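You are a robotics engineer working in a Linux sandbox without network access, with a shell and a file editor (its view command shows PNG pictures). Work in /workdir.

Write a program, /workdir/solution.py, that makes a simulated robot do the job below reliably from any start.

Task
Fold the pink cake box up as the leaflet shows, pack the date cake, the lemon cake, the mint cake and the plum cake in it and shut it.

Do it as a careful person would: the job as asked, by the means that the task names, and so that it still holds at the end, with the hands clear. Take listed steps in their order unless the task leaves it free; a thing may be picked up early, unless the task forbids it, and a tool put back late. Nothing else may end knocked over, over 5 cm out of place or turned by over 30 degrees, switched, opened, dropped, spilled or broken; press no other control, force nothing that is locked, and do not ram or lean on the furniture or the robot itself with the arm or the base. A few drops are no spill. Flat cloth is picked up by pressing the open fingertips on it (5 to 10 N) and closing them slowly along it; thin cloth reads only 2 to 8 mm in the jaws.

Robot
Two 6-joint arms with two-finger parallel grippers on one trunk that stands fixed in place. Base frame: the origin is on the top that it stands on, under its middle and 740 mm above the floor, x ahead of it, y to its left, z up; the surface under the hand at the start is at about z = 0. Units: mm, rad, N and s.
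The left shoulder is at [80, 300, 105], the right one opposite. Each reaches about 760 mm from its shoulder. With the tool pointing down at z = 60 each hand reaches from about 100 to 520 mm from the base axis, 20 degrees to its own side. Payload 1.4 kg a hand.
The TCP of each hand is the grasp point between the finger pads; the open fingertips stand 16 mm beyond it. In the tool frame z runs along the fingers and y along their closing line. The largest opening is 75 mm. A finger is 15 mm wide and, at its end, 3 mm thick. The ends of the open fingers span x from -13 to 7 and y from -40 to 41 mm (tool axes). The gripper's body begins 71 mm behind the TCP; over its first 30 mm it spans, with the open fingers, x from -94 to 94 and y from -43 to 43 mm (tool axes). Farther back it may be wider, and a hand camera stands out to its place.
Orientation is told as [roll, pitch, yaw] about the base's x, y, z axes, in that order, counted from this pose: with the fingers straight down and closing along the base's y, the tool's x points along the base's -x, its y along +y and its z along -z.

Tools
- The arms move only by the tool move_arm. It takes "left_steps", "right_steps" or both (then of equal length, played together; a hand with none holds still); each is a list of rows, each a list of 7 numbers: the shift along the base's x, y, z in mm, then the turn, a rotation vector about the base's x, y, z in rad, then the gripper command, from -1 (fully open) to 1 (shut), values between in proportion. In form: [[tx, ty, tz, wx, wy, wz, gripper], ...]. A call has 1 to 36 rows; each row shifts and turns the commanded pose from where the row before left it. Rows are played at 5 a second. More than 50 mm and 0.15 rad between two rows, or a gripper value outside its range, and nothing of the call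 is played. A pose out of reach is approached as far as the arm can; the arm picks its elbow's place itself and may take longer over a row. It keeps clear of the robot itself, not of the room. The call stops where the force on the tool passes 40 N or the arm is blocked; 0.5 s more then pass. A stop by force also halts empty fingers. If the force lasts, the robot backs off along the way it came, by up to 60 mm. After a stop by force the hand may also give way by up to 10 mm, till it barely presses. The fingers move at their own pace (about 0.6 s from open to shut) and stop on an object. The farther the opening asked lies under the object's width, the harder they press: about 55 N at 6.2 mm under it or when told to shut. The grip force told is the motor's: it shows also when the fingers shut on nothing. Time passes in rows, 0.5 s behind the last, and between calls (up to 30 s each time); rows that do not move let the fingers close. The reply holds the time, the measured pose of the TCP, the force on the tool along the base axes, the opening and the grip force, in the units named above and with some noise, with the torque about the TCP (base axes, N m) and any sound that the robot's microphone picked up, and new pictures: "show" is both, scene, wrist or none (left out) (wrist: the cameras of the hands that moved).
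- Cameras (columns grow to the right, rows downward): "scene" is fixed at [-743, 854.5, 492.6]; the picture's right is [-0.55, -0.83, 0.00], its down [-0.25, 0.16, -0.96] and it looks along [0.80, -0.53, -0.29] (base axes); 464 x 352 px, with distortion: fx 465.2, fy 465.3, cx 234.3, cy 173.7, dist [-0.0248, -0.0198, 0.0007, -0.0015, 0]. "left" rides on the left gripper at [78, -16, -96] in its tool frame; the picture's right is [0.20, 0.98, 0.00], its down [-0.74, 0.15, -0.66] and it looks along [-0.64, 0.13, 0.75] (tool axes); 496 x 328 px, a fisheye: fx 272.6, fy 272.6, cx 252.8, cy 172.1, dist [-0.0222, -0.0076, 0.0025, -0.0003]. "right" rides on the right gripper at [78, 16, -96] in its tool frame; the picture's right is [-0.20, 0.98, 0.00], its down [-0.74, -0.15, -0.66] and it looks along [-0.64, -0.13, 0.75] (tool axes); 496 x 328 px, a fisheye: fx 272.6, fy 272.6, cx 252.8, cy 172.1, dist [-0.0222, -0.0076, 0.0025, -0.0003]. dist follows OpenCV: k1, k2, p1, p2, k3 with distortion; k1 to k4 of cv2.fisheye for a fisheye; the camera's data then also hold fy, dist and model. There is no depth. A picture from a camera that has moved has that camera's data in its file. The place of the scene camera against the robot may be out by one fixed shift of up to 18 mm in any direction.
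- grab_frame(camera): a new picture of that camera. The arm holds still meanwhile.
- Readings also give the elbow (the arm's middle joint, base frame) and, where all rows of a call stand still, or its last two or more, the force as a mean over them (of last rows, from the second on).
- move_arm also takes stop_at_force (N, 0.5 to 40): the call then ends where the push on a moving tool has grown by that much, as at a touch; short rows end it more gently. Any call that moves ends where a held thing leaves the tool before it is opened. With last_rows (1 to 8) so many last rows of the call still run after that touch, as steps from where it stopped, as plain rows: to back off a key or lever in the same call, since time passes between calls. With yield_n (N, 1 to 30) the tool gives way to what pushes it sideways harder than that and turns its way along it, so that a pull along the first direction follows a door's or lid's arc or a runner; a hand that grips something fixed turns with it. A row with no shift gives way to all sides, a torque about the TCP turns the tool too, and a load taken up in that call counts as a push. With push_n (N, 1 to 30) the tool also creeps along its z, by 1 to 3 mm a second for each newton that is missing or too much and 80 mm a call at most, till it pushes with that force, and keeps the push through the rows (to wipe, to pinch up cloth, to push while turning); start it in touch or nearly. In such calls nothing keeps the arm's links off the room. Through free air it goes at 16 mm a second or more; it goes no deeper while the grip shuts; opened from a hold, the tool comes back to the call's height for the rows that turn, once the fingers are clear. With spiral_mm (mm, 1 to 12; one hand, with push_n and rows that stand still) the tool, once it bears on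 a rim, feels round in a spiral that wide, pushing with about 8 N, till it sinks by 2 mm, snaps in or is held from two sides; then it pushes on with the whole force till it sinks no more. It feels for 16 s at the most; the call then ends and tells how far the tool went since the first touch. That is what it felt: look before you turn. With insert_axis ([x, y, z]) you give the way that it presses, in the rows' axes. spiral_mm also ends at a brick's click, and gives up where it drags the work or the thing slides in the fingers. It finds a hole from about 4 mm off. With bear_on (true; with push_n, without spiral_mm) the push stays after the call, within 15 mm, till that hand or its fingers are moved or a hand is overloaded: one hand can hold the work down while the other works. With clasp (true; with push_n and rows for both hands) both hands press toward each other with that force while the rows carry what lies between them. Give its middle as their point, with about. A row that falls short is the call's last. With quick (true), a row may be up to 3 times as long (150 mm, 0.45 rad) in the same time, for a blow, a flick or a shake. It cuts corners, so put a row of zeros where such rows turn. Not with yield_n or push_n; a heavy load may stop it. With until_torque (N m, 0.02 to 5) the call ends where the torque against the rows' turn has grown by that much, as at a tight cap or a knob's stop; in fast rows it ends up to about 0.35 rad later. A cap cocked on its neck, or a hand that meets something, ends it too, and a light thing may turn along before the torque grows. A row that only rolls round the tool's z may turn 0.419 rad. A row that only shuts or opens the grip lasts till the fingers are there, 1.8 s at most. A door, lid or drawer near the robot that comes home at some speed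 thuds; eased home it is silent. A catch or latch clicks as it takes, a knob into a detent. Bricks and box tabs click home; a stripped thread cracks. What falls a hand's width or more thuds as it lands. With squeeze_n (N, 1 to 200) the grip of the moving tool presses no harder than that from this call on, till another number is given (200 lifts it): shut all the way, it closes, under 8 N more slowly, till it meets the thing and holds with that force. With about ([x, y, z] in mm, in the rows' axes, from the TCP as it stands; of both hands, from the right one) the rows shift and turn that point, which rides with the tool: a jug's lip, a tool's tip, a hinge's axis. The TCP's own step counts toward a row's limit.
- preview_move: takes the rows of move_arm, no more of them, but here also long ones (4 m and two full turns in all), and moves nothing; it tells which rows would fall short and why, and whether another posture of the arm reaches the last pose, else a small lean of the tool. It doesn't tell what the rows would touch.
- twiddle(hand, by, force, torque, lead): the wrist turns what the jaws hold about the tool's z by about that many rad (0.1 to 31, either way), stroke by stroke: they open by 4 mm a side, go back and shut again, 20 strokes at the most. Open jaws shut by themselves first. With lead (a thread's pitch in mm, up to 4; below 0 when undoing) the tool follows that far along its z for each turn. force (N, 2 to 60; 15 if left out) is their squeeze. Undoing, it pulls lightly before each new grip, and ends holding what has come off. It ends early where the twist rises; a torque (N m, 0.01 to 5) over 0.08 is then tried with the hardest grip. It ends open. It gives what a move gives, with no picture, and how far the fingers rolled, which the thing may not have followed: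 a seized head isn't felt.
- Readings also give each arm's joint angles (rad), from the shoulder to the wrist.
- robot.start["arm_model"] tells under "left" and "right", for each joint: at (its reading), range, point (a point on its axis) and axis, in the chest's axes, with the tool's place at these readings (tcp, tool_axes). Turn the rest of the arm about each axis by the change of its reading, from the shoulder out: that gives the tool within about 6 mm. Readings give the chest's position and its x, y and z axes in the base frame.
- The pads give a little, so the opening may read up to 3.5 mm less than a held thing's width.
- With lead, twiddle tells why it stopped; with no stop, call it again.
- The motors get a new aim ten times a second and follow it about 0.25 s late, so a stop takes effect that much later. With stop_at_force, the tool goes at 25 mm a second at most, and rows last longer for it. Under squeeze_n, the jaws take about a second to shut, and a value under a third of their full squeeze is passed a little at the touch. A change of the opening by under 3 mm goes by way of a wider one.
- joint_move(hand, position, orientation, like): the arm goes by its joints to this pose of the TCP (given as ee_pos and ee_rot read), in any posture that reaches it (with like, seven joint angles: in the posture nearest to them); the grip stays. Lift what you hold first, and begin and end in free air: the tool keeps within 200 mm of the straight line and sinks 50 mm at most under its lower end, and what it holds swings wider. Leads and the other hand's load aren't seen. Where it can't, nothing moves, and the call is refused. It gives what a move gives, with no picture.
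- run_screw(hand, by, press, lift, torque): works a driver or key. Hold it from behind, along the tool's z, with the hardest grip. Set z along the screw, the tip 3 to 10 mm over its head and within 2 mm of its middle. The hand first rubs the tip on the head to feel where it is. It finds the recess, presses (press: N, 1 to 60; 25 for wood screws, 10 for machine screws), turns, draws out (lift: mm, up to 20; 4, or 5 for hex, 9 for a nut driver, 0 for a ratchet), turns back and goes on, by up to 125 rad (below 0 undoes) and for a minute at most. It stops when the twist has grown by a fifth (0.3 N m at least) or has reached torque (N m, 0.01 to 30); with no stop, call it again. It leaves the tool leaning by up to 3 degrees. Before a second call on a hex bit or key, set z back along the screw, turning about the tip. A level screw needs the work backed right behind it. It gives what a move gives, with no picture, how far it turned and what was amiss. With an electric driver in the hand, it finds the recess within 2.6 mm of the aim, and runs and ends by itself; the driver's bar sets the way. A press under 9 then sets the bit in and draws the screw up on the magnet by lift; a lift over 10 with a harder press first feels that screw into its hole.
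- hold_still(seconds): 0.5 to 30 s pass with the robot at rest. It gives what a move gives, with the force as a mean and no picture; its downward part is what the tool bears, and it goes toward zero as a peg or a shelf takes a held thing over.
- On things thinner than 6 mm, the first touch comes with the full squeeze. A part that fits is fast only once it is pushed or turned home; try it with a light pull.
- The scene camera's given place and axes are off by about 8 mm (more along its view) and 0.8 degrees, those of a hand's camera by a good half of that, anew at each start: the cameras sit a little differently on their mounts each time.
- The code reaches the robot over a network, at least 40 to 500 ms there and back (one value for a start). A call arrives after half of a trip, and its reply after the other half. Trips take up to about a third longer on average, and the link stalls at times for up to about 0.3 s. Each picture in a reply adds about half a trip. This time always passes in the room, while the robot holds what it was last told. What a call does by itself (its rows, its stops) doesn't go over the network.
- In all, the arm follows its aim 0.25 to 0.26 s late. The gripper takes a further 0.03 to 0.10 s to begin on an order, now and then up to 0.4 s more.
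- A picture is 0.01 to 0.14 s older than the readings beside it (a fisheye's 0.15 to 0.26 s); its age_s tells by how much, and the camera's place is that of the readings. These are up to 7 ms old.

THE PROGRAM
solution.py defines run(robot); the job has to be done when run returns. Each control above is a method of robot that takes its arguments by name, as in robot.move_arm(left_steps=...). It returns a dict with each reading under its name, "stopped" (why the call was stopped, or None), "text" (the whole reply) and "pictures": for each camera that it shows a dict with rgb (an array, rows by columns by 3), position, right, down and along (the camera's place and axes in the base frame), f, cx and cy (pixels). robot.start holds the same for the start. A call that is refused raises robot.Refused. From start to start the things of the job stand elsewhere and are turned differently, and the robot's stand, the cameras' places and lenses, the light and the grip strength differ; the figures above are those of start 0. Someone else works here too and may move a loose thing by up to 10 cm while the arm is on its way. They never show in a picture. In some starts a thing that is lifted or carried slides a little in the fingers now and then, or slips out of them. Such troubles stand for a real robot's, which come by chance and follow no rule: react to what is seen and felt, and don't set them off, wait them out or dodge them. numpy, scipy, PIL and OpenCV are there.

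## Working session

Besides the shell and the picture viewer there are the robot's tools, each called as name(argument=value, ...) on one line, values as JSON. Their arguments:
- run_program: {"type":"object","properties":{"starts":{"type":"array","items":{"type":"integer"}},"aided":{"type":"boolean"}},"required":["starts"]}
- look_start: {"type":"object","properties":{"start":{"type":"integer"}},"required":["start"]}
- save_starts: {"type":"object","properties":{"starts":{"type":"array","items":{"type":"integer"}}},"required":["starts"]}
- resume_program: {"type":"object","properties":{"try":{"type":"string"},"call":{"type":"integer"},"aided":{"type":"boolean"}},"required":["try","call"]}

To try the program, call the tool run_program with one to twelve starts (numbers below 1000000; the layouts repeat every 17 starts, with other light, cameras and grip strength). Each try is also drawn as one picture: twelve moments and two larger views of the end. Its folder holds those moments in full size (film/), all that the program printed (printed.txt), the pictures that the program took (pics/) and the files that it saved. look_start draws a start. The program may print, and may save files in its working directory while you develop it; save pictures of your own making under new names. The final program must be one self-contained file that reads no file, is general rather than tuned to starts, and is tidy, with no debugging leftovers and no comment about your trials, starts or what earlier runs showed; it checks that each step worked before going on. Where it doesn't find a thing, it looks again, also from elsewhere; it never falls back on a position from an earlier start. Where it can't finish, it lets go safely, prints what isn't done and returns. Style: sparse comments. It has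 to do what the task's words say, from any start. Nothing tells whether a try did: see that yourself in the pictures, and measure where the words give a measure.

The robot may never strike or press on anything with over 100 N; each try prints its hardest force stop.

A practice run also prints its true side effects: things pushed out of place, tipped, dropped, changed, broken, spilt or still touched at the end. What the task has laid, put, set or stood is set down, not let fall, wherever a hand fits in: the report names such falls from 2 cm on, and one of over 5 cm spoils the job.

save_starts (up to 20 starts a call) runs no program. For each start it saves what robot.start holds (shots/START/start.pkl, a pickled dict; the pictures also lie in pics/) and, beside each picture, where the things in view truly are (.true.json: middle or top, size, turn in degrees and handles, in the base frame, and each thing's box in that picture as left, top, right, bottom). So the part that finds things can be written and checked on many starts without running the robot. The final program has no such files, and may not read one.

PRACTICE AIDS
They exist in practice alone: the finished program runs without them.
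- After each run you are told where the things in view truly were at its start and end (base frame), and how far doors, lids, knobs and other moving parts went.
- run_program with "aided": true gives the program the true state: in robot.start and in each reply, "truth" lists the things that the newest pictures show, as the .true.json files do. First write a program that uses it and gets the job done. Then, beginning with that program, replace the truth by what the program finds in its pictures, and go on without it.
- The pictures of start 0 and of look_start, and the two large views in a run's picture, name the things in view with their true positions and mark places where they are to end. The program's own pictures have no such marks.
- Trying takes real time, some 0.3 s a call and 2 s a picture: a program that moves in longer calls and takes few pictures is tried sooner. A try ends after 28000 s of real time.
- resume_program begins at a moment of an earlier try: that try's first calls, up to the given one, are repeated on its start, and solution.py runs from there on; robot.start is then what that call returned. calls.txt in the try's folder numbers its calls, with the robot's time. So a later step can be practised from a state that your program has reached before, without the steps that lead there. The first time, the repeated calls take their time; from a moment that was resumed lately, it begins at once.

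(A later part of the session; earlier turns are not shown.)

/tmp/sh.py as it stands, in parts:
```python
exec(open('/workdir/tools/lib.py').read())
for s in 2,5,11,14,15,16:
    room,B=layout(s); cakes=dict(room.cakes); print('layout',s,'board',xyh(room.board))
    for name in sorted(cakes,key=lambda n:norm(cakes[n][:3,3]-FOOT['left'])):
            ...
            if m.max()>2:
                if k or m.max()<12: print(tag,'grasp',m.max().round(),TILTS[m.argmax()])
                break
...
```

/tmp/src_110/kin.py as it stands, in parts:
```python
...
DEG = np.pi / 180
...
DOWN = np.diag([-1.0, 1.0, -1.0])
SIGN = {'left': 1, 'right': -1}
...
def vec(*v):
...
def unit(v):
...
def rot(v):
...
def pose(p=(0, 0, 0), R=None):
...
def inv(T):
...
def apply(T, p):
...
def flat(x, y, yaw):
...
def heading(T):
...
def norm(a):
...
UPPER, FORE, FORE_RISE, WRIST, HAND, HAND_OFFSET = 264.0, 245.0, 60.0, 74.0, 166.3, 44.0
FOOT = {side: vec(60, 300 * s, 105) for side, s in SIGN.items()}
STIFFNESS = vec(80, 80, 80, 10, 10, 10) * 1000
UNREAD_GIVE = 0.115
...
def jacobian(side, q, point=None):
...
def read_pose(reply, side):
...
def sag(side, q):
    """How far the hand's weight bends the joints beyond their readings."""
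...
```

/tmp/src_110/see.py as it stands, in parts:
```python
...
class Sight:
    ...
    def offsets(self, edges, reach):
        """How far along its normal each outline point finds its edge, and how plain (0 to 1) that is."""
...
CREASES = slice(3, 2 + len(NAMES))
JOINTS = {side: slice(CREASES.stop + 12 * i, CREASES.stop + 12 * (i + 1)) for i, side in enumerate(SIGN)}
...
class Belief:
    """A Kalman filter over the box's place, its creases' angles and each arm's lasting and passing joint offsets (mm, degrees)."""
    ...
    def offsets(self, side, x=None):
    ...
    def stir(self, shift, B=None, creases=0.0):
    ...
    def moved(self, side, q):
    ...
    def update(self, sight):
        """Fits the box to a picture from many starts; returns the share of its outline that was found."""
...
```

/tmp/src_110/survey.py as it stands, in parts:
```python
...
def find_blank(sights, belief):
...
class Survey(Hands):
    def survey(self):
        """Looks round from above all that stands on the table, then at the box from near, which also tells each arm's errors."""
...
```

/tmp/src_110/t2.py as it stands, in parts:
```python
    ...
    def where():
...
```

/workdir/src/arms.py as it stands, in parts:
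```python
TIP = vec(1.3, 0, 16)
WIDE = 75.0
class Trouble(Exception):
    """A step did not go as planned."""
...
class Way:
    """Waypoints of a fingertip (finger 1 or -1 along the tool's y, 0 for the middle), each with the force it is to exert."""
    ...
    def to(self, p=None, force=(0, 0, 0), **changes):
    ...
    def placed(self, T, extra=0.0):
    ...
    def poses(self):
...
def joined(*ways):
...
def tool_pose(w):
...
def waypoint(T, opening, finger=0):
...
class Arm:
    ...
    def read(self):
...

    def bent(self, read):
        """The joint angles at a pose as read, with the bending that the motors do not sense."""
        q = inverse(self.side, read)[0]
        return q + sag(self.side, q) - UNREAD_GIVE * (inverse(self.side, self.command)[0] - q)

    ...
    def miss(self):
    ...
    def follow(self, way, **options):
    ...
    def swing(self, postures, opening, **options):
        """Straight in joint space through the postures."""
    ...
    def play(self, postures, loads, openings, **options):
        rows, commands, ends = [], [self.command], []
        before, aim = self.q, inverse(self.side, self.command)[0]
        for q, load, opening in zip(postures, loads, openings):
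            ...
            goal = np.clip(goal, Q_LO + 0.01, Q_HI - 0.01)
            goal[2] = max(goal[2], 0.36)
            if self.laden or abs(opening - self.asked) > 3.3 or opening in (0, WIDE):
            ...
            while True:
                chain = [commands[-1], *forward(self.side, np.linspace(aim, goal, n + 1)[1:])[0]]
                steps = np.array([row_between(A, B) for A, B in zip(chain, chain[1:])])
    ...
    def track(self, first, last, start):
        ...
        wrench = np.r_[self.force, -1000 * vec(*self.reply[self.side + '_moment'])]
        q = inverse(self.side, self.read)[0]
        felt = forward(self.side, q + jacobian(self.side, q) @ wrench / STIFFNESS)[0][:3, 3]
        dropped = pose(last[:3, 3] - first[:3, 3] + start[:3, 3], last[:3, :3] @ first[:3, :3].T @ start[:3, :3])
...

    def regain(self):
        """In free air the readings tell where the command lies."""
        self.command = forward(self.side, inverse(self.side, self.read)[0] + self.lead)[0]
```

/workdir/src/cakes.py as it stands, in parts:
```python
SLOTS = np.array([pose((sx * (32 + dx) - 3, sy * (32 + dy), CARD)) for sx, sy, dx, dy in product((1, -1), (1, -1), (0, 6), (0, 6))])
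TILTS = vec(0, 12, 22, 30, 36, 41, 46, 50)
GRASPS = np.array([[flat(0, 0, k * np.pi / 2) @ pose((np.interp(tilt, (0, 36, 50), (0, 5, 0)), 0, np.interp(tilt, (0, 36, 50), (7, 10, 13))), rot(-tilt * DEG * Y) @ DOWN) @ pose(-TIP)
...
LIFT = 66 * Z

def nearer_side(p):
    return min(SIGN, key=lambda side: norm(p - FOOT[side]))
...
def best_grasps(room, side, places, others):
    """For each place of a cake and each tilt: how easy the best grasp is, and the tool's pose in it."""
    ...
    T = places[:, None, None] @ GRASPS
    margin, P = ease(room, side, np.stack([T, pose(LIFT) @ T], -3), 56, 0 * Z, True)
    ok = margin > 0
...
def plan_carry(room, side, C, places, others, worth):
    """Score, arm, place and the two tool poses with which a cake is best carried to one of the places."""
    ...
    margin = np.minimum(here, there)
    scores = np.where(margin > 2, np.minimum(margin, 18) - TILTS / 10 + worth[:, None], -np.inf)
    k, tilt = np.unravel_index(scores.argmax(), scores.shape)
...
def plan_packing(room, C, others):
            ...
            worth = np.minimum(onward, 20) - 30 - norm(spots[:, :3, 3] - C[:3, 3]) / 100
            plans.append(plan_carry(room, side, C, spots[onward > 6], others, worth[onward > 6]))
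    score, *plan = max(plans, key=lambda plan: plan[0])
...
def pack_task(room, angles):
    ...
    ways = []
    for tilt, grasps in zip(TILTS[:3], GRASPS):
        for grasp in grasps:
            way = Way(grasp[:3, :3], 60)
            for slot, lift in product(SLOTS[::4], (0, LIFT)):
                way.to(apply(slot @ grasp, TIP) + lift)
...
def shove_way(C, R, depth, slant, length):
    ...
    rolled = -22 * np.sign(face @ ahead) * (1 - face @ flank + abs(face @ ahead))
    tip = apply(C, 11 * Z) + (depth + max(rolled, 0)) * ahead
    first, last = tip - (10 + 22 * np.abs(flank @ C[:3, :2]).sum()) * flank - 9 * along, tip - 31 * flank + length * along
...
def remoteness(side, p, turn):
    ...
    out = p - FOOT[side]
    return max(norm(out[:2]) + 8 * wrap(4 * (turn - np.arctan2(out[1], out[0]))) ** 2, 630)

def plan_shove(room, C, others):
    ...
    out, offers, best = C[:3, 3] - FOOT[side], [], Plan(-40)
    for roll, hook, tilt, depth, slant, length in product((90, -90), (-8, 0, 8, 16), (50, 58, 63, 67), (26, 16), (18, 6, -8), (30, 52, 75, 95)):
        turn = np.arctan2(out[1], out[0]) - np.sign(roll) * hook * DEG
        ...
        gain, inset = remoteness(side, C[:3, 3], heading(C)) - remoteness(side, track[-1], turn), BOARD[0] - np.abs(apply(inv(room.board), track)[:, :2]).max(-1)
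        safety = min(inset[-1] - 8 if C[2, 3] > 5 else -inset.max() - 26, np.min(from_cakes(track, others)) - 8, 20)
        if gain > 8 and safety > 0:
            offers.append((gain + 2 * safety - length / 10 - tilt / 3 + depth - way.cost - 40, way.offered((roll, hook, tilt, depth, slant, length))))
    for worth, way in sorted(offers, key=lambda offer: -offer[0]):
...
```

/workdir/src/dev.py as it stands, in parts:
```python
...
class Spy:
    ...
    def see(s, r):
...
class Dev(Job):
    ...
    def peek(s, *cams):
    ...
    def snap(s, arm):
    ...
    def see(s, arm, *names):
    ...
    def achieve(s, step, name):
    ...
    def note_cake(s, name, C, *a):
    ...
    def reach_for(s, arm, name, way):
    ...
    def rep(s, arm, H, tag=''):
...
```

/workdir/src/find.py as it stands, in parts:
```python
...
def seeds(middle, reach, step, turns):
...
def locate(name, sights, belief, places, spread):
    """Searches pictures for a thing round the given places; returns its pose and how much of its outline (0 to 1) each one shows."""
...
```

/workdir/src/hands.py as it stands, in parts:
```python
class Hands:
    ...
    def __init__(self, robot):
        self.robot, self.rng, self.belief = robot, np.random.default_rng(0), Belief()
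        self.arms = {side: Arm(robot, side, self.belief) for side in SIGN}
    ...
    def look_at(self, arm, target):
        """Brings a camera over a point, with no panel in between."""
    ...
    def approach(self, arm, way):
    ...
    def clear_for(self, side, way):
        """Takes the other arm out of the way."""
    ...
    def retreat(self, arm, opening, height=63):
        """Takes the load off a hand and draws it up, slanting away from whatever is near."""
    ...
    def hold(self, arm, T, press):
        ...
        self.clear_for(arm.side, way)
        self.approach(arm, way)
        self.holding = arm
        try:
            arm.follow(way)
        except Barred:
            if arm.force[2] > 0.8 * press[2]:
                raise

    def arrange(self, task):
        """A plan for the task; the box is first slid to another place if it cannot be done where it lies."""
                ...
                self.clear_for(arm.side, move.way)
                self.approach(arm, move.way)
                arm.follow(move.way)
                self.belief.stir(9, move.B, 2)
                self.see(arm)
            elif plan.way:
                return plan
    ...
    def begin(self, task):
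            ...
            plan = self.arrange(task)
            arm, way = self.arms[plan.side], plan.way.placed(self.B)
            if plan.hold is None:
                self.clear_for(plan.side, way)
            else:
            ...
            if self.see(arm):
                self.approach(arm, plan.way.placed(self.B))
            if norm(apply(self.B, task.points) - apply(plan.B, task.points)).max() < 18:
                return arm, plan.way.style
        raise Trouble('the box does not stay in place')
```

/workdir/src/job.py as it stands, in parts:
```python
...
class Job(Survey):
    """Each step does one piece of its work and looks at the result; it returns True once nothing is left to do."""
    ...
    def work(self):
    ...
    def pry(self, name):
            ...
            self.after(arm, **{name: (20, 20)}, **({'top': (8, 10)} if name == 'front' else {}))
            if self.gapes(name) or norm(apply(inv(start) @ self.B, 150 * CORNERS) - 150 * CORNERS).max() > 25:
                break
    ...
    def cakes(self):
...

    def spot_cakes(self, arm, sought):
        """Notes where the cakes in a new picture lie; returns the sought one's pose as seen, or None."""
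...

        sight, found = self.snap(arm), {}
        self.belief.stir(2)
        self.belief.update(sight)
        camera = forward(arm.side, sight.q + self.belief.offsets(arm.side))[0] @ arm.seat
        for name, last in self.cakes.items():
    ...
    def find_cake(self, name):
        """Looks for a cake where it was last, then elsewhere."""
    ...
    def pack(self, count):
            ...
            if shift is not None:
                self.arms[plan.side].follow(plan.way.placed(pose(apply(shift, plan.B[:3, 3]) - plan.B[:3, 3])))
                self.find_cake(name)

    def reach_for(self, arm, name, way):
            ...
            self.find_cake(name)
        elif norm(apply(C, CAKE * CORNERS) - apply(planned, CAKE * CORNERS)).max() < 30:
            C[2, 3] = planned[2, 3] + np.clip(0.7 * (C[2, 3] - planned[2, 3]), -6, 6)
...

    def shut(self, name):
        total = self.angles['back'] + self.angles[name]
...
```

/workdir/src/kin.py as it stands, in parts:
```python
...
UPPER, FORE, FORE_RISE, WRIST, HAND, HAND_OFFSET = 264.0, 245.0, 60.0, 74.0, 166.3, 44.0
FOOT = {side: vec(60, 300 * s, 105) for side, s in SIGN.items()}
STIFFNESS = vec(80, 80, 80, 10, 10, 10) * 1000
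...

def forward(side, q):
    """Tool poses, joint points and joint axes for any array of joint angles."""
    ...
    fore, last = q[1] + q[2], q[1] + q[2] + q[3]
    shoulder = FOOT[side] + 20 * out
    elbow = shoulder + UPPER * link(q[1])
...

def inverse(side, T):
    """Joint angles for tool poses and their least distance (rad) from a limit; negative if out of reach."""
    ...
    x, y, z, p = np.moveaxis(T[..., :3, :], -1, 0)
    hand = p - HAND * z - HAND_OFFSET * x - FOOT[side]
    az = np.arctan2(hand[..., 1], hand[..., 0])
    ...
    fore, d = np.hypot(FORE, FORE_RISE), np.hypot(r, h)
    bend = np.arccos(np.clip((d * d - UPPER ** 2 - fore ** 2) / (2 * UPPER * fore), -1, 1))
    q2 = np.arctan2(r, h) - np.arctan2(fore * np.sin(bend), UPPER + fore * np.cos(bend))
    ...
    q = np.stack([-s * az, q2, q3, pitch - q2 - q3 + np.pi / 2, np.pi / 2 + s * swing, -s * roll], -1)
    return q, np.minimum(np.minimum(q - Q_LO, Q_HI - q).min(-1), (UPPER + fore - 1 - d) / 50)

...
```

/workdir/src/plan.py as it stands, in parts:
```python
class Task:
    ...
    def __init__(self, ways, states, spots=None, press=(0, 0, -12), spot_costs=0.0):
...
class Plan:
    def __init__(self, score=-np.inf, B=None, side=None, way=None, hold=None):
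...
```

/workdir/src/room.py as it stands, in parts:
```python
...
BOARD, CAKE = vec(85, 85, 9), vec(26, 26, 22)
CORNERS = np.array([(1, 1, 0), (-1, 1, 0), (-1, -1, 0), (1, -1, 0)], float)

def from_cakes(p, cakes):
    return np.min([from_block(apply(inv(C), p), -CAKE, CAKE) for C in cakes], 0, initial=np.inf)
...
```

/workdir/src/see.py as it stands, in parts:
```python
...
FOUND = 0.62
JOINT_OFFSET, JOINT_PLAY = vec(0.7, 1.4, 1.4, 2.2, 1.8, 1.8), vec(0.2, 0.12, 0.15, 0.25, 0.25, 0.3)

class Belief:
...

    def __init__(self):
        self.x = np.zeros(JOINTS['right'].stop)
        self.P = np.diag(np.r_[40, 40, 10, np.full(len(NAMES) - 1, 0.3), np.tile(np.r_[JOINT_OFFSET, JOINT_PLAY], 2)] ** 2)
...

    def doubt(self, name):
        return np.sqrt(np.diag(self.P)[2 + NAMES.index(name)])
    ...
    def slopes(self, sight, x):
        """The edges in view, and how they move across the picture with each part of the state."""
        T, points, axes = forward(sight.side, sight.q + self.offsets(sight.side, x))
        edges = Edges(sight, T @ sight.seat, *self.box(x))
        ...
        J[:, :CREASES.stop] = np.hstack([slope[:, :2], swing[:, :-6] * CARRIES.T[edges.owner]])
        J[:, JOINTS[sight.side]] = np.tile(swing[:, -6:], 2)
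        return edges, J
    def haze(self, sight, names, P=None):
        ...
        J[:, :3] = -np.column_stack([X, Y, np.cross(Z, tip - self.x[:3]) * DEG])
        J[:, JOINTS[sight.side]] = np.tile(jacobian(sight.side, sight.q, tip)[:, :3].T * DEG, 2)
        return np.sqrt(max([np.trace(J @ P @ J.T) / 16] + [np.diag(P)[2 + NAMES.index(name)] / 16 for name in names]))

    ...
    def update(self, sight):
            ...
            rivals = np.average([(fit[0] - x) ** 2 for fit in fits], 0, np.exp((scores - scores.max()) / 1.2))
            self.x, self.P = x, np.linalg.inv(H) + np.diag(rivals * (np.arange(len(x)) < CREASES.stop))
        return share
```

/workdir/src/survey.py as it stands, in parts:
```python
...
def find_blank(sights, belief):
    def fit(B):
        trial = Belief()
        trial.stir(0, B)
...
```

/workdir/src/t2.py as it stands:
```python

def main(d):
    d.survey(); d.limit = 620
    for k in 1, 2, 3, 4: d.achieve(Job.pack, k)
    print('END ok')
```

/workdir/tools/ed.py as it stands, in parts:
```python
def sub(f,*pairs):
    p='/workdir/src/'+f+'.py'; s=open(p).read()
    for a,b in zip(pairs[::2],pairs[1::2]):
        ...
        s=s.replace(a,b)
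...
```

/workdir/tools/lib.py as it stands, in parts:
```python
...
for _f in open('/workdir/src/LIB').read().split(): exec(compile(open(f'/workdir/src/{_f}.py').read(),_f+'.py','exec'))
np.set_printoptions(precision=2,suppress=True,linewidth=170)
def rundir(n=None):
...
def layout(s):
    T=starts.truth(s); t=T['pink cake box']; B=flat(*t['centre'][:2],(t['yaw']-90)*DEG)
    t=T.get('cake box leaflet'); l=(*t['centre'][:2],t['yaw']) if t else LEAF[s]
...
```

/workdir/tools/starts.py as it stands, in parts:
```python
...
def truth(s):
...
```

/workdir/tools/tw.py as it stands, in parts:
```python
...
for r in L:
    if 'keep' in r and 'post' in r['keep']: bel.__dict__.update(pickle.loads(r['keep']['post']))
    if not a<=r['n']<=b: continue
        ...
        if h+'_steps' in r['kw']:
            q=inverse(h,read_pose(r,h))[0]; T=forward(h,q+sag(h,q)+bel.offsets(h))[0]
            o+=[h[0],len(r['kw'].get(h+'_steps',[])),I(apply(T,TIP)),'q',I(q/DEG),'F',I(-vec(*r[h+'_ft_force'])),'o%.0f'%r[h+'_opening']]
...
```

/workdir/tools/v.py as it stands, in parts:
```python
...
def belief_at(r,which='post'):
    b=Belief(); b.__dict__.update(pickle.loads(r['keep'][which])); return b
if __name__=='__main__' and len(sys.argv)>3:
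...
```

```bash
cd /workdir && cp -r src /tmp/src_118 && python - <<'E'
exec(open('tools/ed.py').read())
sub('kin',"FOOT = {side: vec(60, 300 * s, 105) for side, s in SIGN.items()}",
"# Where the arms' feet stand by the robot's own reckoning, and by what the cameras have told so far\nRECKONED = {side: vec(60, 300 * s, 105) for side, s in SIGN.items()}\nFOOT = dict(RECKONED)",
"def forward(side, q):","def forward(side, q, feet=FOOT):",
"shoulder = FOOT[side] + 20 * out","shoulder = feet[side] + 20 * out",
"def inverse(side, T):","def inverse(side, T, feet=FOOT):",
"HAND_OFFSET * x - FOOT[side]","HAND_OFFSET * x - feet[side]",
"(2 * UPPER * fore), -1, 1))","(2 * UPPER * fore), -1, 0.98))",
"(UPPER + fore - 1 - d) / 50","(UPPER + fore - 3 - d) / 50")
sub('arms','''        q = inverse(self.side, read)[0]
        return q + sag(self.side, q) - UNREAD_GIVE * (inverse(self.side, self.command)[0] - q)''','''        q = self.reckon(read)
        return q + sag(self.side, q) - UNREAD_GIVE * (self.reckon(self.command) - q)''',
"    def bent(self, read):","    def reckon(self, T):\n        return inverse(self.side, T, RECKONED)[0]\n\n    def bent(self, read):",
"self.q, inverse(self.side, self.command)[0]","self.q, self.reckon(self.command)",
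"goal[2] = max(goal[2], 0.36)","goal[1:4] += max(0.42 - goal[2], 0) * vec(-0.5, 1, -0.5)",
"np.linspace(aim, goal, n + 1)[1:])[0]]","np.linspace(aim, goal, n + 1)[1:], RECKONED)[0]]",
"        q = inverse(self.side, self.read)[0]\n","        q = self.reckon(self.read)\n",
"@ wrench / STIFFNESS)[0]","@ wrench / STIFFNESS, RECKONED)[0]",
"forward(self.side, inverse(self.side, self.read)[0] + self.lead)[0]","forward(self.side, self.reckon(self.read) + self.lead, RECKONED)[0]")
sub('see',"vec(0.7, 1.4, 1.4, 2.2, 1.8, 1.8)","vec(0.6, 1.1, 1.1, 2.5, 1.6, 2.0)",
"    def __init__(self):\n        self.x = np.zeros(JOINTS['right'].stop)","    def __init__(self, starts):\n        self.x, self.starts = np.zeros(JOINTS['right'].stop), starts\n        self.levers = {side: (jacobian(side, q)[:, :3].T * DEG, sag(side, q) / DEG) for side, q in starts.items()}",
"    def doubt(self, name):",'''    def feet(self, x):
        """The readings are true in the start posture, so an arm's errors there show as a shift of its foot."""
        return {side: RECKONED[side] - lever @ (x[JOINTS[side]][:6] + bend) for side, (lever, bend) in self.levers.items()}

    def doubt(self, name):''',
"forward(sight.side, sight.q + self.offsets(sight.side, x))","forward(sight.side, sight.q + self.offsets(sight.side, x), self.feet(x))",
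"np.tile(swing[:, -6:], 2)","np.hstack([swing[:, -6:] + slope @ self.levers[sight.side][0], swing[:, -6:]])",
"        J[:, JOINTS[sight.side]] = np.tile(jacobian(sight.side, sight.q, tip)[:, :3].T * DEG, 2)\n",
"        lever = jacobian(sight.side, sight.q, tip)[:, :3].T * DEG\n        J[:, JOINTS[sight.side]] = np.hstack([lever - self.levers[sight.side][0], lever])\n",
"(np.arange(len(x)) < CREASES.stop))\n","(np.arange(len(x)) < CREASES.stop))\n            FOOT.update(self.feet(x))\n")
sub('survey',"trial = Belief()","trial = Belief(belief.starts)")
sub('hands',"self.robot, self.rng, self.belief = robot, np.random.default_rng(0), Belief()",
"self.robot, self.rng = robot, np.random.default_rng(0)\n        self.belief = Belief({side: inverse(side, read_pose(robot.start, side), RECKONED)[0] for side in SIGN})",
'''                self.approach(arm, move.way)
                arm.follow(move.way)
                self.belief.stir(9, move.B, 2)
                self.see(arm)
''','''                way = move.way.placed(inv(self.B))
                if self.arrive(arm, way):
                    arm.follow(way.placed(self.B))
                    self.belief.stir(9, move.B, 2)
                    self.see(arm)
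''',
"    def arrange(self, task):",'''    def arrive(self, arm, way):
        """Goes to where a way in the box's frame begins and looks; returns whether the box still lies where it did."""
        B = self.B
        self.approach(arm, way.placed(B))
        self.belief.stir(3)
        strayed = self.see(arm)
        if apart(B, self.B, 150) < 22:
            if strayed:
                self.approach(arm, way.placed(self.B))
            return True

    def arrange(self, task):''',
'''            arm, way = self.arms[plan.side], plan.way.placed(self.B)
            if plan.hold is None:
                self.clear_for(plan.side, way)''','''            arm = self.arms[plan.side]
            if plan.hold is None:
                self.clear_for(plan.side, plan.way.placed(self.B))''',
'''            self.approach(arm, way)
            self.belief.stir(3)
            if self.see(arm):
                self.approach(arm, plan.way.placed(self.B))
            if norm(apply(self.B, task.points) - apply(plan.B, task.points)).max() < 18:
''','''            if self.arrive(arm, plan.way):
''')
sub('room',"def from_cakes(p, cakes):",'''def apart(A, B, half):
    """How far the corners of a square lie apart in two poses."""
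    return norm(apply(A, half * CORNERS) - apply(B, half * CORNERS)).max()


def from_cakes(p, cakes):''')
cut('cakes',"TILTS = vec(","def nearer_side",'''# tilt of the hand; place of the fingertips ahead of the cake's middle and above its bottom
GRIPS = np.array([(0, 0, 7), (12, 2, 8), (22, 3, 9), (30, 4, 9.5), (36, 5, 10), (41, 3, 11), (46, 1, 12), (50, 0, 13), (50, -7, 13), (52, -11, 14)])
GRASPS = np.array([[flat(0, 0, k * np.pi / 2) @ pose((x, 0, z), rot(-tilt * DEG * Y) @ DOWN) @ pose(-TIP) for k in range(4)] for tilt, x, z in GRIPS])
GRIP_COSTS = GRIPS[:, 0] / 10 - np.minimum(GRIPS[:, 1], 0) / 2
SKEWS = vec(0, 8, -8, 15, -15)


def lifted(side, T):
    """Tool poses above grasps; far out they lie nearer to the arm's foot."""
    out, T = (T[..., :3, 3] - FOOT[side]) * (1, 1, 0), T.copy()
    T[..., :3, 3] += 66 * Z - out * np.interp(norm(out), (570, 630), (0, 0.038))[..., None]
    return T


''')
sub('cakes',"np.stack([T, pose(LIFT) @ T], -3)","np.stack([T, lifted(side, T)], -3)",
"- TILTS / 10 + worth","- GRIP_COSTS + worth",
"            plans.append(plan_carry(room, side, C, spots[onward > 6], others, worth[onward > 6]))",
'''            skewed = C @ flat(0, 0, SKEWS * DEG)
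            margins = best_grasps(room, side, skewed, others)[0]
            k = np.argmax(np.where(margins > 2, np.minimum(margins, 18) - GRIP_COSTS, -99).max(-1) - np.abs(SKEWS) / 3)
            plans.append(plan_carry(room, side, skewed[k], spots[onward > 6], others, worth[onward > 6]))''',
"zip(TILTS[:3], GRASPS)","zip(GRIPS[:3, 0], GRASPS)","(0, LIFT)","(0, 66 * Z)",
"tip = apply(C, 11 * Z)","tip = apply(C, 13 * Z)",
"(18, 6, -8), (30, 52, 75, 95)","(28, 18, 4), (25, 38, 55, 75)",
"** 2, 630)","** 2, 675)",
"np.min(from_cakes(track, others)) - 8, 20)","2 * (np.min(from_cakes(track, others)) - 24), 20)",
"inset[-1] - 8 if","inset[-1] - 12 if")
sub('job',"norm(apply(inv(start) @ self.B, 150 * CORNERS) - 150 * CORNERS).max() > 25","apart(start, self.B, 150) > 25",
'''        sight, found = self.snap(arm), {}
        self.belief.stir(2)
        self.belief.update(sight)
''','''        sight, found = self.glance(arm), {}
''',
"    def spot_cakes(self, arm, sought):",'''    def glance(self, arm):
        """A new picture; if it should show the box and does not, the box is sought first."""
        sight = self.snap(arm)
        self.belief.stir(2)
        if self.belief.update(sight) < 0.45 and norm(apply(inv(self.B), arm.tip())[:2]) < 130:
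            self.see(arm)
            return self.snap(arm)
        return sight

    def spot_cakes(self, arm, sought):''')
cut('job',"        elif norm(apply(C, CAKE * CORNERS)","    def shut(",'''        elif apart(C, planned, CAKE[0]) < 30:
            C[2, 3] = planned[2, 3] + np.clip(0.5 * (C[2, 3] - planned[2, 3]), -4, 4)
            if inverse(arm.side, C @ inv(planned) @ way.poses()[0])[1] > -0.06:
                return C @ inv(planned)

    def carry(self, name, side, place, pick, drop):
        arm, grasp, B = self.arms[side], inv(pick) @ self.cakes[name], self.B
        above = [Way(points=[waypoint(lifted(side, T), 62 if name in self.packed else WIDE)]) for T in (pick, drop)]
        shift = self.reach_for(arm, name, joined(*above))
        if shift is None:
            return
        pick = shift @ pick
        tip, top = apply(pick, TIP), apply(lifted(side, pick), TIP)
        arm.follow(above[0][:].to((tip + top) / 2, R=pick[:3, :3]).to(tip, speed=8).to(opening=52).to(shut=True).to().to().to().to()[1:], squeeze_n=20)
        if not 46 < arm.opening < 62:
            raise Trouble(f'the {name} cake was missed')
        arm.laden = True
        try:
            arm.follow(Way(pick[:3, :3]).to(top, speed=12))
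            self.approach(arm, above[1])
            sight, held = self.glance(arm), arm.T @ grasp
            if apart(B, self.B, 60) > 20:
                raise Trouble('the box has moved')
            seen, (share,) = locate(name, [sight], self.belief, seeds(held[:3, 3], 8, 8, [heading(held) / DEG]), (4, 4, 4, 0.05))
            slid = np.clip(seen[:3, 3] - held[:3, 3], -15, 15) * (share > 0.15)
            place, drop = (self.B @ inv(B) @ T for T in (place, pose(-slid) @ drop))
            outward = self.B[:3, :2] @ np.sign((inv(self.B) @ place)[:2, 3])
            if not any(self.lower(arm, pose(aside * outward) @ drop) for aside in (0, 5, 9)):
                raise Trouble(f'something lies under the {name} cake')
            self.release(arm)
            self.note_cake(name, place)
        except Trouble:
            if arm.opening > 40 and arm.laden:
                arm.follow(Way(points=[waypoint(lifted(side, arm.T), 52)]))
                self.approach(arm, above[0])
                self.lower(arm, pick)
                self.release(arm)
            arm.laden = False
            self.retreat(arm, WIDE, 80)
        self.find_cake(name)

    @staticmethod
    def lower(arm, T):
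        """Sets a held cake down; returns whether it got all the way."""
        tip = apply(T, TIP)
        arm.follow(Way(T[:3, :3], 52).to(tip + 25 * Z, speed=12).to(tip, 3 * T[2, 2] ** 3 * Z, speed=6).to())
        return arm.miss[2] < 9

    @staticmethod
    def release(arm):
        arm.laden = False
        top = apply(lifted(arm.side, tool_pose(arm.at)), TIP)
        arm.follow(Way(points=[arm.at]).to(opening=arm.opening + 7.5).to().to().to(top, speed=12)[1:])

''')
sub('job','''        self.approach(arm, plan.way.placed(self.B))
        if self.see(arm):
            self.approach(arm, plan.way.placed(self.B))
        B, lag''','''        if not self.arrive(arm, plan.way):
            return
        B, lag''')
s=open('tools/lib.py').read()
s=s.replace("np.set_printoptions(precision=2","_bi=Belief.__init__\ndef _init(b,st=None):\n    _bi(b,st or {h:vec(0,.435,1.292,1.421,1.564,0) for h in SIGN})\n    if st is None: b.levers={h:(0*a,c) for h,(a,c) in b.levers.items()}\nBelief.__init__=_init\nnp.set_printoptions(precision=2")
open('tools/lib.py','w').write(s)
for f in 'tr','tw':
    s=open(f'tools/{f}.py').read()
    s=s.replace("pickle.loads(r['keep']['post']))","pickle.loads(r['keep']['post'])); FOOT.update(bel.feet(bel.x))").replace("inverse(h,read_pose(r,h))","inverse(h,read_pose(r,h),RECKONED)")
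    open(f'tools/{f}.py','w').write(s)
s=open('tools/v.py').read(); s=s.replace("[which])); return b","[which])); FOOT.update(b.feet(b.x)); return b"); open('tools/v.py','w').write(s)
E
grep -n "LIFT\|TILTS" src/*.py; sed -i 's/m=best_grasps(room,.left.,C\[None\],\[\*cakes.values(),B\])\[0\]\[0\]/m=best_grasps(room,"left",C@flat(0,0,SKEWS*DEG),[*cakes.values(),B])[0]/; s/TILTS\[m.argmax()\]/SKEWS[m.argmax()\/\/10],GRIPS[m.argmax()%10]/; s/m.max()<12/norm(out[:2])>650/' /tmp/sh.py; sed -i 's/    room,B=layout(s); /    FOOT["left"]=RECKONED["left"]+{5:-7,16:-20,11:15}.get(s,0)*X; room,B=layout(s); /' /tmp/sh.py; python /tmp/sh.py
cat > /tmp/sv.py <<'E'
import sys; A=sys.argv; sys.argv=A[:1]
exec(open('/workdir/tools/v.py').read())
np.set_printoptions(precision=1,suppress=True,linewidth=170)
for run,start in (118,16),(118,5),(117,11),(118,15),(117,9):
    L=log((run,start)); K=[r for r in L if 'keep' in r]; seats={r['keep']['side']:r['keep']['seat'] for r in K}
    st=starts.load(start); b=Belief({h:inverse(h,read_pose(st,h),RECKONED)[0] for h in SIGN}); FOOT.update(RECKONED)
    S=[]
    for r in K[:14]: s=sight_at(r); s.seat=seats[s.side]; S.append(s)
    find_blank(S[:10],b); T=K[0]['keep']['B']; print(start,(b.x[:2]-T[:2,3]),end=' ')
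    sh=[b.update(s) for s in S[10:]]; print((b.x[:2]-T[:2,3]),np.array(sh)*100,b.offsets('left')/DEG,FOOT['left']-RECKONED['left'])
    for r in K[14:60:2]:
        s=sight_at(r); b.moved(s.side,s.q)
        for t in r['truth']:
            if t['name'].endswith(' cake') and t['centre'][2]==20 and norm(forward(s.side,s.q)[0][:3,3]-t['centre'])<110:
                p=vec(*t['centre'])-11*Z; C,(share,)=locate(t['name'][:-5],[s],b,seeds(p,20,10,(0,45)),(6,6,3,.3))
                if share>.35: print((C[:3,3]-p).round().astype(int),end='')
    print()
E
python /tmp/sv.py
```

```text
layout 2 board (650,124,138)
  plum r676/-35 grasp 9.0 8.0 [ 52. -11.  14.]
layout 5 board (664,182,-139)
  mint r686/-35 grasp 4.0 15.0 [ 52. -11.  14.]
layout 11 board (681,179,-16)
  date r661/4 grasp 16.0 8.0 [46.  1. 12.]
  lemon r668/-8 grasp 10.0 -8.0 [50. -7. 13.]
layout 14 board (675,219,67)
  plum r654/-19 grasp 16.0 0.0 [46.  1. 12.]
  date r676/-14 grasp 10.0 -8.0 [50. -7. 13.]
layout 15 board (735,224,92)
  date r719/9 (90, 0, 63, 26, 18, 25) 27 0.1s flank.home 0.00
  date r707/2 FAIL
  plum r732/4 (-90, 0, 67, 16, 28, 75) 23 0.1s flank.home 0.00
  plum r701/-5 grasp 13.0 0.0 [ 52. -11.  14.]
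layout 16 board (727,123,127)
  date r704/-39 (90, 8, 67, 16, 28, 75) 80 0.1s flank.home 0.14
  date r677/-3 grasp 16.0 -8.0 [50.  0. 13.]
  mint r720/-29 (-90, -8, 58, 26, 4, 25) 49 0.1s flank.home -0.14
  mint r713/-10 (-90, 0, 63, 26, 18, 75) 34 0.1s flank.home -0.00
  mint r690/-6 grasp 16.0 8.0 [50. -7. 13.]
  plum r772/44 FAIL
16 [-2.8  0. ] [0.4 1.1] [88.4 84.6 83.4  0. ] [-0.3 -1.2 -0.1 -4.9 -1.2  1.5] [-19.1   3.4   0.2]
[ 1 -5  3][ 1 -3  5][ 2 -2  1][ 2 -1  3][ 2 -5  1][ 1 -3  3][ 0 -3  5][ 1 -4  5][ 1 -4  2][ 1 -2  3][ 1  0 -5][-16  -5 -10][  4  -6 -12][ 3 -2 -2]
5 [-5.2 -6.1] [-2.9 -2.2] [91.  85.7 89.1 88.1] [ 0.  -0.6 -0.2 -2.6 -0.8  1.2] [-10.6   1.9   1.8]
[-1  2  1][0 0 0][-1  2  0][ 1  1 -3][ 3  0 -2]
11 [ 0.8 -1.5] [-0.9 -1.9] [89.9 89.8 87.2 79.2] [-0.4 -0.9  1.   2.2  0.9  5. ] [14.2  0.2  0.2]
[-1  2 -2]
15 [ 2.9 -3.4] [ 1.2 -0.7] [89.6 88.7 88.9 90.2] [-0.2 -1.  -0.1 -0.2  1.2 -0.7] [ 0.3 -3.1 -2.6]
[0 2 3][ 1 -1 -2][1 3 3][ 0 -1  0][ 4  1 -4][ 1  0 -3]
9 [-3.5  1. ] [ 0.  -0.3] [87.8 88.8 87.3 82.7] [-0.8 -1.8  1.8 -4.2 -1.8  0.9] [-10.    1.4   1.7]
[ 1 -3  1]
```

```bash
cd /workdir && python - <<'E'
exec(open('tools/ed.py').read())
sub('cakes',"2 * (np.min(from_cakes(track, others)) - 24), 20)","2 * (np.min(from_cakes(track, others)) - 18), 20)","gain + 2 * safety - length / 10 - tilt / 3 + depth - way.cost - 40","1.5 * gain + 1.5 * safety - length / 10 - tilt / 3 + depth - way.cost - 40")
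sub('job',"""plan.B[:3, 3]) - plan.B[:3, 3])))
                self.find_cake(name)""","""plan.B[:3, 3]) - plan.B[:3, 3])))
                for loose in list(self.room.cakes):
                    self.find_cake(loose)""")
open('src/t2.py','w').write('''
def tug(d, depth, squeeze, top=0):
    arm = d.L; t = d.spy.things['cake board']; board = flat(*t['centre'][:2], t['yaw'] * DEG)
    T = np.array([board @ flat(0, 0, np.pi / 4 + k * np.pi / 2) @ pose((-120 + depth, 0, 3 + 9 * (top > 0)), rot(-tilt * DEG * Y) @ DOWN) @ pose(-TIP) for k in range(4) for tilt in (38, 44, 48)])
    T = T[np.argmax(inverse('left', T)[1] > 0.12)]; tip = apply(T, TIP); up = apply(lifted('left', T), TIP); back = -30 * unit((tip - FOOT['left']) * (1, 1, 0))
    way = Way(T[:3, :3], 0 if top else 75).to(up).to(tip + 15 * Z).to(tip, -1 * Z, speed=6)
    d.approach(arm, way); arm.follow(way); d.rep(arm, np.eye(4), 'down')
    if top:
        arm.follow(way[-1:].to(force=-top * Z).to(tip + back, -top * Z + back / 30 * top, speed=3).to(force=-top * Z + back / 30 * top))
    else:
        arm.follow(way[-1:].to(opening=45, shut=True).to().to().to().to().to().to(), squeeze_n=squeeze); d.rep(arm, np.eye(4), 'shut')
        d.peek(arm); print(d.spy.things['cake board']['centre'])
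        with suppress(Trouble): arm.follow(Way(points=[arm.at]).to(tip + back, speed=3).to())
    d.rep(arm, np.eye(4), 'pulled'); d.retreat(arm, 75); d.peek(arm); print('EXP', depth, squeeze, top, t['centre'], d.spy.things['cake board']['centre'], d.spy.things['cake board']['yaw'])

def main(d):
    d.survey()
    x, y = d.spy.B[:2, 3]
    if (x, y) == (359, 147):
        d.limit = 900; d.achieve(Job.pack, 1)
        for a in (20, 12), (20, 50), (14, 0, 4), (14, 0, 7):
            try: tug(d, *a)
            except Trouble as e: print('EXP', e); d.retreat(d.L, 75)
        d.look_at(d.L, d.room.board[:3, 3]); t = d.spy.things['cake board']; d.room.board = flat(*t['centre'][:2], t['yaw'] * DEG)
        for k in 2, 3, 4: d.achieve(Job.pack, k)
        return
    if (x, y) in ABORT:
        after, once = d.after, []
        def aborting(arm, *a, **k):
            if k.get('lid') == (70, 6) and not once: once.append(1); raise Trouble('EXP abort')
            return after(arm, *a, **k)
        d.after = aborting
    d.work()
    print('END all done')
''')
exec(open('tools/lib.py').read())
add('t2','ABORT = %r\n'%[tuple(starts.truth(s)['pink cake box']['centre'][:2]) for s in (4,12)])
E
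python /tmp/sh.py | tail -12; tools/b.sh t2
```

```text
  date r719/9 (90, 0, 63, 26, 18, 25) 24 0.1s flank.home 0.00
  date r707/2 (90, 8, 67, 26, 18, 25) -5 0.2s flank.home 0.14
  date r693/-6 grasp 13.0 0.0 [ 52. -11.  14.]
  plum r732/4 (-90, 0, 67, 16, 28, 75) 28 0.1s flank.home 0.00
  plum r701/-5 grasp 13.0 0.0 [ 52. -11.  14.]
layout 16 board (727,123,127)
  date r704/-39 (90, 8, 67, 16, 28, 75) 113 0.1s flank.home 0.14
  date r677/-3 grasp 16.0 -8.0 [50.  0. 13.]
  mint r720/-29 (-90, -8, 58, 26, 4, 25) 56 0.1s flank.home -0.14
  mint r713/-10 (-90, 0, 63, 26, 18, 75) 37 0.1s flank.home -0.00
  mint r690/-6 grasp 16.0 8.0 [50. -7. 13.]
  plum r772/44 FAIL
```

run_program(starts=[2,4,5,6,8,9,10,12,13,15,16,20], aided=true)

```text
start 2: the program ran to its end; ended at 1027 s after 323 calls; force stops 1, the hardest at 45 N; side effects: none; picture: runs/119_start2/film.png
truly, at the start (base frame, mm): pink cake box middle [257.0, 213.0, 2.0], turned 95.0 degrees; date cake middle [646.0, 188.0, 20.0], turned -128.0 degrees; pink cake box inside top [255.0, 212.0, 3.0], turned 95.0 degrees; lemon cake middle [587.0, 121.0, 20.0], turned -132.0 degrees; mint cake middle [654.0, 61.0, 20.0], turned -128.0 degrees; plum cake middle [714.0, 129.0, 20.0], turned -140.0 degrees; pink cake box right front ear middle [359.0, 328.0, 2.0], turned to -0.0 degrees (shut 90.0, open 0.0); pink cake box wall top middle [394.0, 226.0, 2.0], turned to -0.0 degrees (shut 90.0, open 0.0); pink cake box inner wall middle [421.0, 228.0, 2.0], turned to 0.0 degrees (shut 90.0, open 0.0); pink cake box front wall middle [367.0, 223.0, 2.0], turned to -0.0 degrees (shut 90.0, open 0.0); pink cake box right side middle [247.0, 318.0, 2.0], turned to 0.0 degrees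 (shut 90.0, open 0.0); cake box leaflet middle [503.0, -147.0, 133.0], turned 176.0 degrees; pink cake box left front ear middle [379.0, 118.0, 2.0], turned to -0.0 degrees (shut 90.0, open 0.0); pink cake box left side middle [267.0, 107.0, 2.0], turned to 0.0 degrees (shut 90.0, open 0.0); pink cake box right back ear middle [137.0, 307.0, 2.0], turned to 0.0 degrees (shut 90.0, open 0.0); pink cake box back wall middle [147.0, 202.0, 2.0], turned to -0.0 degrees (shut 90.0, open 0.0)
truly, at the end (base frame, mm): pink cake box middle [227.0, 172.0, 2.0], turned 127.0 degrees; date cake middle [646.0, 188.0, 20.0], turned -128.0 degrees; pink cake box inside top [226.0, 171.0, 4.0], turned 127.0 degrees; lemon cake middle [587.0, 121.0, 20.0], turned -132.0 degrees; mint cake middle [654.0, 61.0, 20.0], turned -128.0 degrees; plum cake middle [714.0, 129.0, 20.0], turned -140.0 degrees; pink cake box inner wall middle [332.0, 252.0, 50.0], turned to 57.8 degrees (shut 90.0, open 0.0); pink cake box left back ear middle [198.0, 76.0, 31.0], turned to 93.6 degrees (shut 90.0, open 0.0); pink cake box left lid wing middle [110.0, -37.0, 2.0], turned to 1.4 degrees (shut 90.0, open 0.0); pink cake box lid middle [55.0, 41.0, 2.0], turned to 2.1 degrees (shut 90.0, open 0.0); pink cake box back wall middle [139.0, 105.0, 2.0], turned to -2.3 degrees (shut 90.0, open 0.0); pink cake box wall top middle [332.0, 252.0, 24.0], turned to 14.7 degrees (shut 90.0, open 0.0); pink cake box left front ear middle [330.0, 179.0, 30.0], turned to 84.1 degrees (shut 90.0, open 0.0); pink cake box front wall middle [313.0, 238.0, 12.0], turned to 25.8 degrees (shut 90.0, open 0.0); pink cake box right back ear middle [126.0, 172.0, 33.0], turned to 95.1 degrees (shut 90.0, open 0.0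); pink cake box right front ear middle [258.0, 269.0, 32.0], turned to 89.5 degrees (shut 90.0, open 0.0)
truly, parts that move: pink cake box right front ear turns from 90 (shut) to 0 (open) degrees: -0 at the start, -1.1 to 154.1 on the way, 89.5 at the end; pink cake box wall top turns from 90 (shut) to 0 (open) degrees: -0 at the start, -3.6 to 94.2 on the way, 14.7 at the end; pink cake box inner wall turns from 90 (shut) to 0 (open) degrees: 0 at the start, 0 to 120.8 on the way, 57.8 at the end; pink cake box front wall turns from 90 (shut) to 0 (open) degrees: -0 at the start, -1.1 to 90.7 on the way, 25.8 at the end; pink cake box right side turns from 90 (shut) to 0 (open) degrees: 0 at the start, 0 to 134.7 on the way, 86.7 at the end; pink cake box left front ear turns from 90 (shut) to 0 (open) degrees: -0 at the start, -7.3 to 145 on the way, 84.1 at the end; pink cake box left side turns from 90 (shut) to 0 (open) degrees: 0 at the start, 0 to 138.1 on the way, 81.9 at the end; pink cake box right back ear turns from 90 (shut) to 0 (open) degrees: 0 at the start, -1.1 to 163.8 on the way, 95.1 at the end

start 4: the program ran to its end; ended at 85 s after 34 calls; force stops 0; side effects: none; picture: runs/119_start4/film.png
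truly, at the start (base frame, mm): pink cake box middle [244.0, 221.0, 2.0], turned 113.0 degrees; date cake middle [619.0, 128.0, 20.0], turned -176.0 degrees; pink cake box inside top [243.0, 221.0, 3.0], turned 113.0 degrees; lemon cake middle [529.0, 128.0, 20.0], turned 180.0 degrees; mint cake middle [529.0, 38.0, 20.0], turned -176.0 degrees; plum cake middle [619.0, 38.0, 20.0], turned 172.0 degrees; pink cake box inner wall middle [396.0, 286.0, 2.0], turned to 0.0 degrees (shut 90.0, open 0.0); pink cake box wall top middle [371.0, 276.0, 2.0], turned to -0.0 degrees (shut 90.0, open 0.0); pink cake box front wall middle [346.0, 265.0, 2.0], turned to -0.0 degrees (shut 90.0, open 0.0); pink cake box right front ear middle [306.0, 363.0, 2.0], turned to -0.0 degrees (shut 90.0, open 0.0); pink cake box left front ear middle [389.0, 169.0, 2.0], turned to -0.0 degrees (shut 90.0, open 0.0); pink cake box right side middle [203.0, 319.0, 2.0], turned to 0.0 degrees (shut 90.0, open 0.0); pink cake box left side middle [286.0, 124.0, 2.0], turned to 0.0 degrees (shut 90.0, open 0.0); cake box leaflet middle [605.0, -155.0, 133.0], turned 177.0 degrees; cake board middle [574.0, 83.0, 5.0], turned 180.0 degrees; pink cake box back wall middle [142.0, 178.0, 2.0], turned to -0.0 degrees (shut 90.0, open 0.0)
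truly, at the end (base frame, mm): pink cake box middle [244.0, 221.0, 2.0], turned 113.0 degrees; date cake middle [619.0, 128.0, 20.0], turned -176.0 degrees; pink cake box inside top [243.0, 221.0, 3.0], turned 113.0 degrees; lemon cake middle [529.0, 128.0, 20.0], turned 180.0 degrees; mint cake middle [529.0, 38.0, 20.0], turned -176.0 degrees; plum cake middle [619.0, 38.0, 20.0], turned 172.0 degrees; pink cake box back wall middle [142.0, 178.0, 2.0], turned to -0.0 degrees (shut 90.0, open 0.0); pink cake box left back ear middle [184.0, 81.0, 2.0], turned to 0.0 degrees (shut 90.0, open 0.0); pink cake box right back ear middle [101.0, 275.0, 2.0], turned to 0.0 degrees (shut 90.0, open 0.0); pink cake box left side middle [286.0, 124.0, 2.0], turned to 0.0 degrees (shut 90.0, open 0.0); pink cake box lid middle [45.0, 137.0, 2.0], turned to 0.0 degrees (shut 90.0, open 0.0); pink cake box right side middle [203.0, 319.0, 2.0], turned to 0.0 degrees (shut 90.0, open 0.0); pink cake box left lid wing middle [80.0, 47.0, 2.0], turned to 0.0 degrees (shut 90.0, open 0.0); pink cake box right lid wing middle [5.0, 223.0, 2.0], turned to 0.0 degrees (shut 90.0, open 0.0); pink cake box lid flap middle [-48.0, 97.0, 2.0], turned to 0.0 degrees (shut 90.0, open 0.0); pink cake box front wall middle [346.0, 265.0, 2.0], turned to -0.0 degrees (shut 90.0, open 0.0)
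truly, parts that move: pink cake box inner wall turns from 90 (shut) to 0 (open) degrees: 0 at the start, 0 to 0 on the way, 0 at the end; pink cake box wall top turns from 90 (shut) to 0 (open) degrees: -0 at the start, -0 to -0 on the way, -0 at the end; pink cake box front wall turns from 90 (shut) to 0 (open) degrees: -0 at the start, -0 to -0 on the way, -0 at the end; pink cake box right front ear turns from 90 (shut) to 0 (open) degrees: -0 at the start, -0 to -0 on the way, -0 at the end; pink cake box left front ear turns from 90 (shut) to 0 (open) degrees: -0 at the start, -0 to -0 on the way, -0 at the end; pink cake box right side turns from 90 (shut) to 0 (open) degrees: 0 at the start, 0 to 0 on the way, 0 at the end; pink cake box left side turns from 90 (shut) to 0 (open) degrees: 0 at the start, 0 to 0 on the way, 0 at the end; pink cake box back wall turns from 90 (shut) to 0 (open) degrees: -0 at the start, -0 to -0 on the way, -0 at the end

start 5: the program ran to its end; ended at 1468 s after 494 calls; force stops 0; side effects: none; picture: runs/119_start5/film.png
truly, at the start (base frame, mm): pink cake box middle [365.0, 193.0, 2.0], turned 60.0 degrees; date cake middle [601.0, 187.0, 20.0], turned -45.0 degrees; pink cake box inside top [363.0, 194.0, 3.0], turned 60.0 degrees; lemon cake middle [660.0, 119.0, 20.0], turned -49.0 degrees; mint cake middle [728.0, 178.0, 20.0], turned -45.0 degrees; plum cake middle [669.0, 246.0, 20.0], turned -57.0 degrees; pink cake box right side middle [418.0, 285.0, 2.0], turned to 0.0 degrees (shut 90.0, open 0.0); pink cake box right back ear middle [322.0, 340.0, 2.0], turned to 0.0 degrees (shut 90.0, open 0.0); pink cake box back wall middle [269.0, 249.0, 2.0], turned to -0.0 degrees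 (shut 90.0, open 0.0); pink cake box right front ear middle [515.0, 228.0, 2.0], turned to -0.0 degrees (shut 90.0, open 0.0); pink cake box front wall middle [461.0, 138.0, 2.0], turned to -0.0 degrees (shut 90.0, open 0.0); cake box leaflet middle [539.0, -149.0, 133.0], turned 177.0 degrees; pink cake box right lid wing middle [223.0, 386.0, 2.0], turned to 0.0 degrees (shut 90.0, open 0.0); pink cake box wall top middle [484.0, 124.0, 2.0], turned to -0.0 degrees (shut 90.0, open 0.0); pink cake box left side middle [312.0, 102.0, 2.0], turned to -0.0 degrees (shut 90.0, open 0.0); pink cake box lid middle [178.0, 301.0, 2.0], turned to 0.0 degrees (shut 90.0, open 0.0)
truly, at the end (base frame, mm): pink cake box middle [373.0, 73.0, 2.0], turned 109.0 degrees; date cake middle [391.0, 115.0, 14.0], turned -74.0 degrees; pink cake box inside top [372.0, 73.0, 3.0], turned 109.0 degrees; lemon cake middle [414.0, 54.0, 14.0], turned -71.0 degrees; pink cake box wall top middle [452.0, 100.0, 50.0], turned to 88.8 degrees (shut 90.0, open 0.0); pink cake box lid flap middle [445.0, 97.0, 30.0], turned to 87.2 degrees (shut 90.0, open 0.0); pink cake box front wall middle [456.0, 101.0, 26.0], turned to 89.4 degrees (shut 90.0, open 0.0); pink cake box inner wall middle [449.0, 98.0, 26.0], turned to 90.3 degrees (shut 90.0, open 0.0); pink cake box lid middle [367.0, 71.0, 50.0], turned to 92.4 degrees (shut 90.0, open 0.0); pink cake box right lid wing middle [345.0, 145.0, 31.0], turned to 88.2 degrees (shut 90.0, open 0.0); pink cake box left lid wing middle [394.0, 0.0, 31.0], turned to 94.7 degrees (shut 90.0, open 0.0); pink cake box right side middle [347.0, 150.0, 26.0], turned to 89.6 degrees (shut 90.0, open 0.0); pink cake box left side middle [399.0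, -4.0, 26.0], turned to 89.6 degrees (shut 90.0, open 0.0); cake board middle [665.0, 182.0, 5.0], turned -49.0 degrees; cake box leaflet middle [539.0, -149.0, 133.0], turned 177.0 degrees
truly, parts that move: pink cake box right side turns from 90 (shut) to 0 (open) degrees: 0 at the start, 0 to 134.6 on the way, 89.6 at the end; pink cake box right back ear turns from 90 (shut) to 0 (open) degrees: 0 at the start, -0.8 to 163.2 on the way, 90.8 at the end; pink cake box back wall turns from 90 (shut) to 0 (open) degrees: -0 at the start, -0.2 to 90.5 on the way, 87.5 at the end; pink cake box right front ear turns from 90 (shut) to 0 (open) degrees: -0 at the start, -0.8 to 150.4 on the way, 89.6 at the end; pink cake box front wall turns from 90 (shut) to 0 (open) degrees: -0 at the start, -0.1 to 90.6 on the way, 89.4 at the end; pink cake box right lid wing turns from 90 (shut) to 0 (open) degrees: 0 at the start, 0 to 161.4 on the way, 88.2 at the end; pink cake box wall top turns from 90 (shut) to 0 (open) degrees: -0 at the start, -0.1 to 98.4 on the way, 88.8 at the end; pink cake box left side turns from 90 (shut) to 0 (open) degrees: -0 at the start, -0 to 144.7 on the way, 89.6 at the end

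start 6: the program ran to its end; ended at 1241 s after 416 calls; force stops 0; side effects: none; picture: runs/119_start6/film.png
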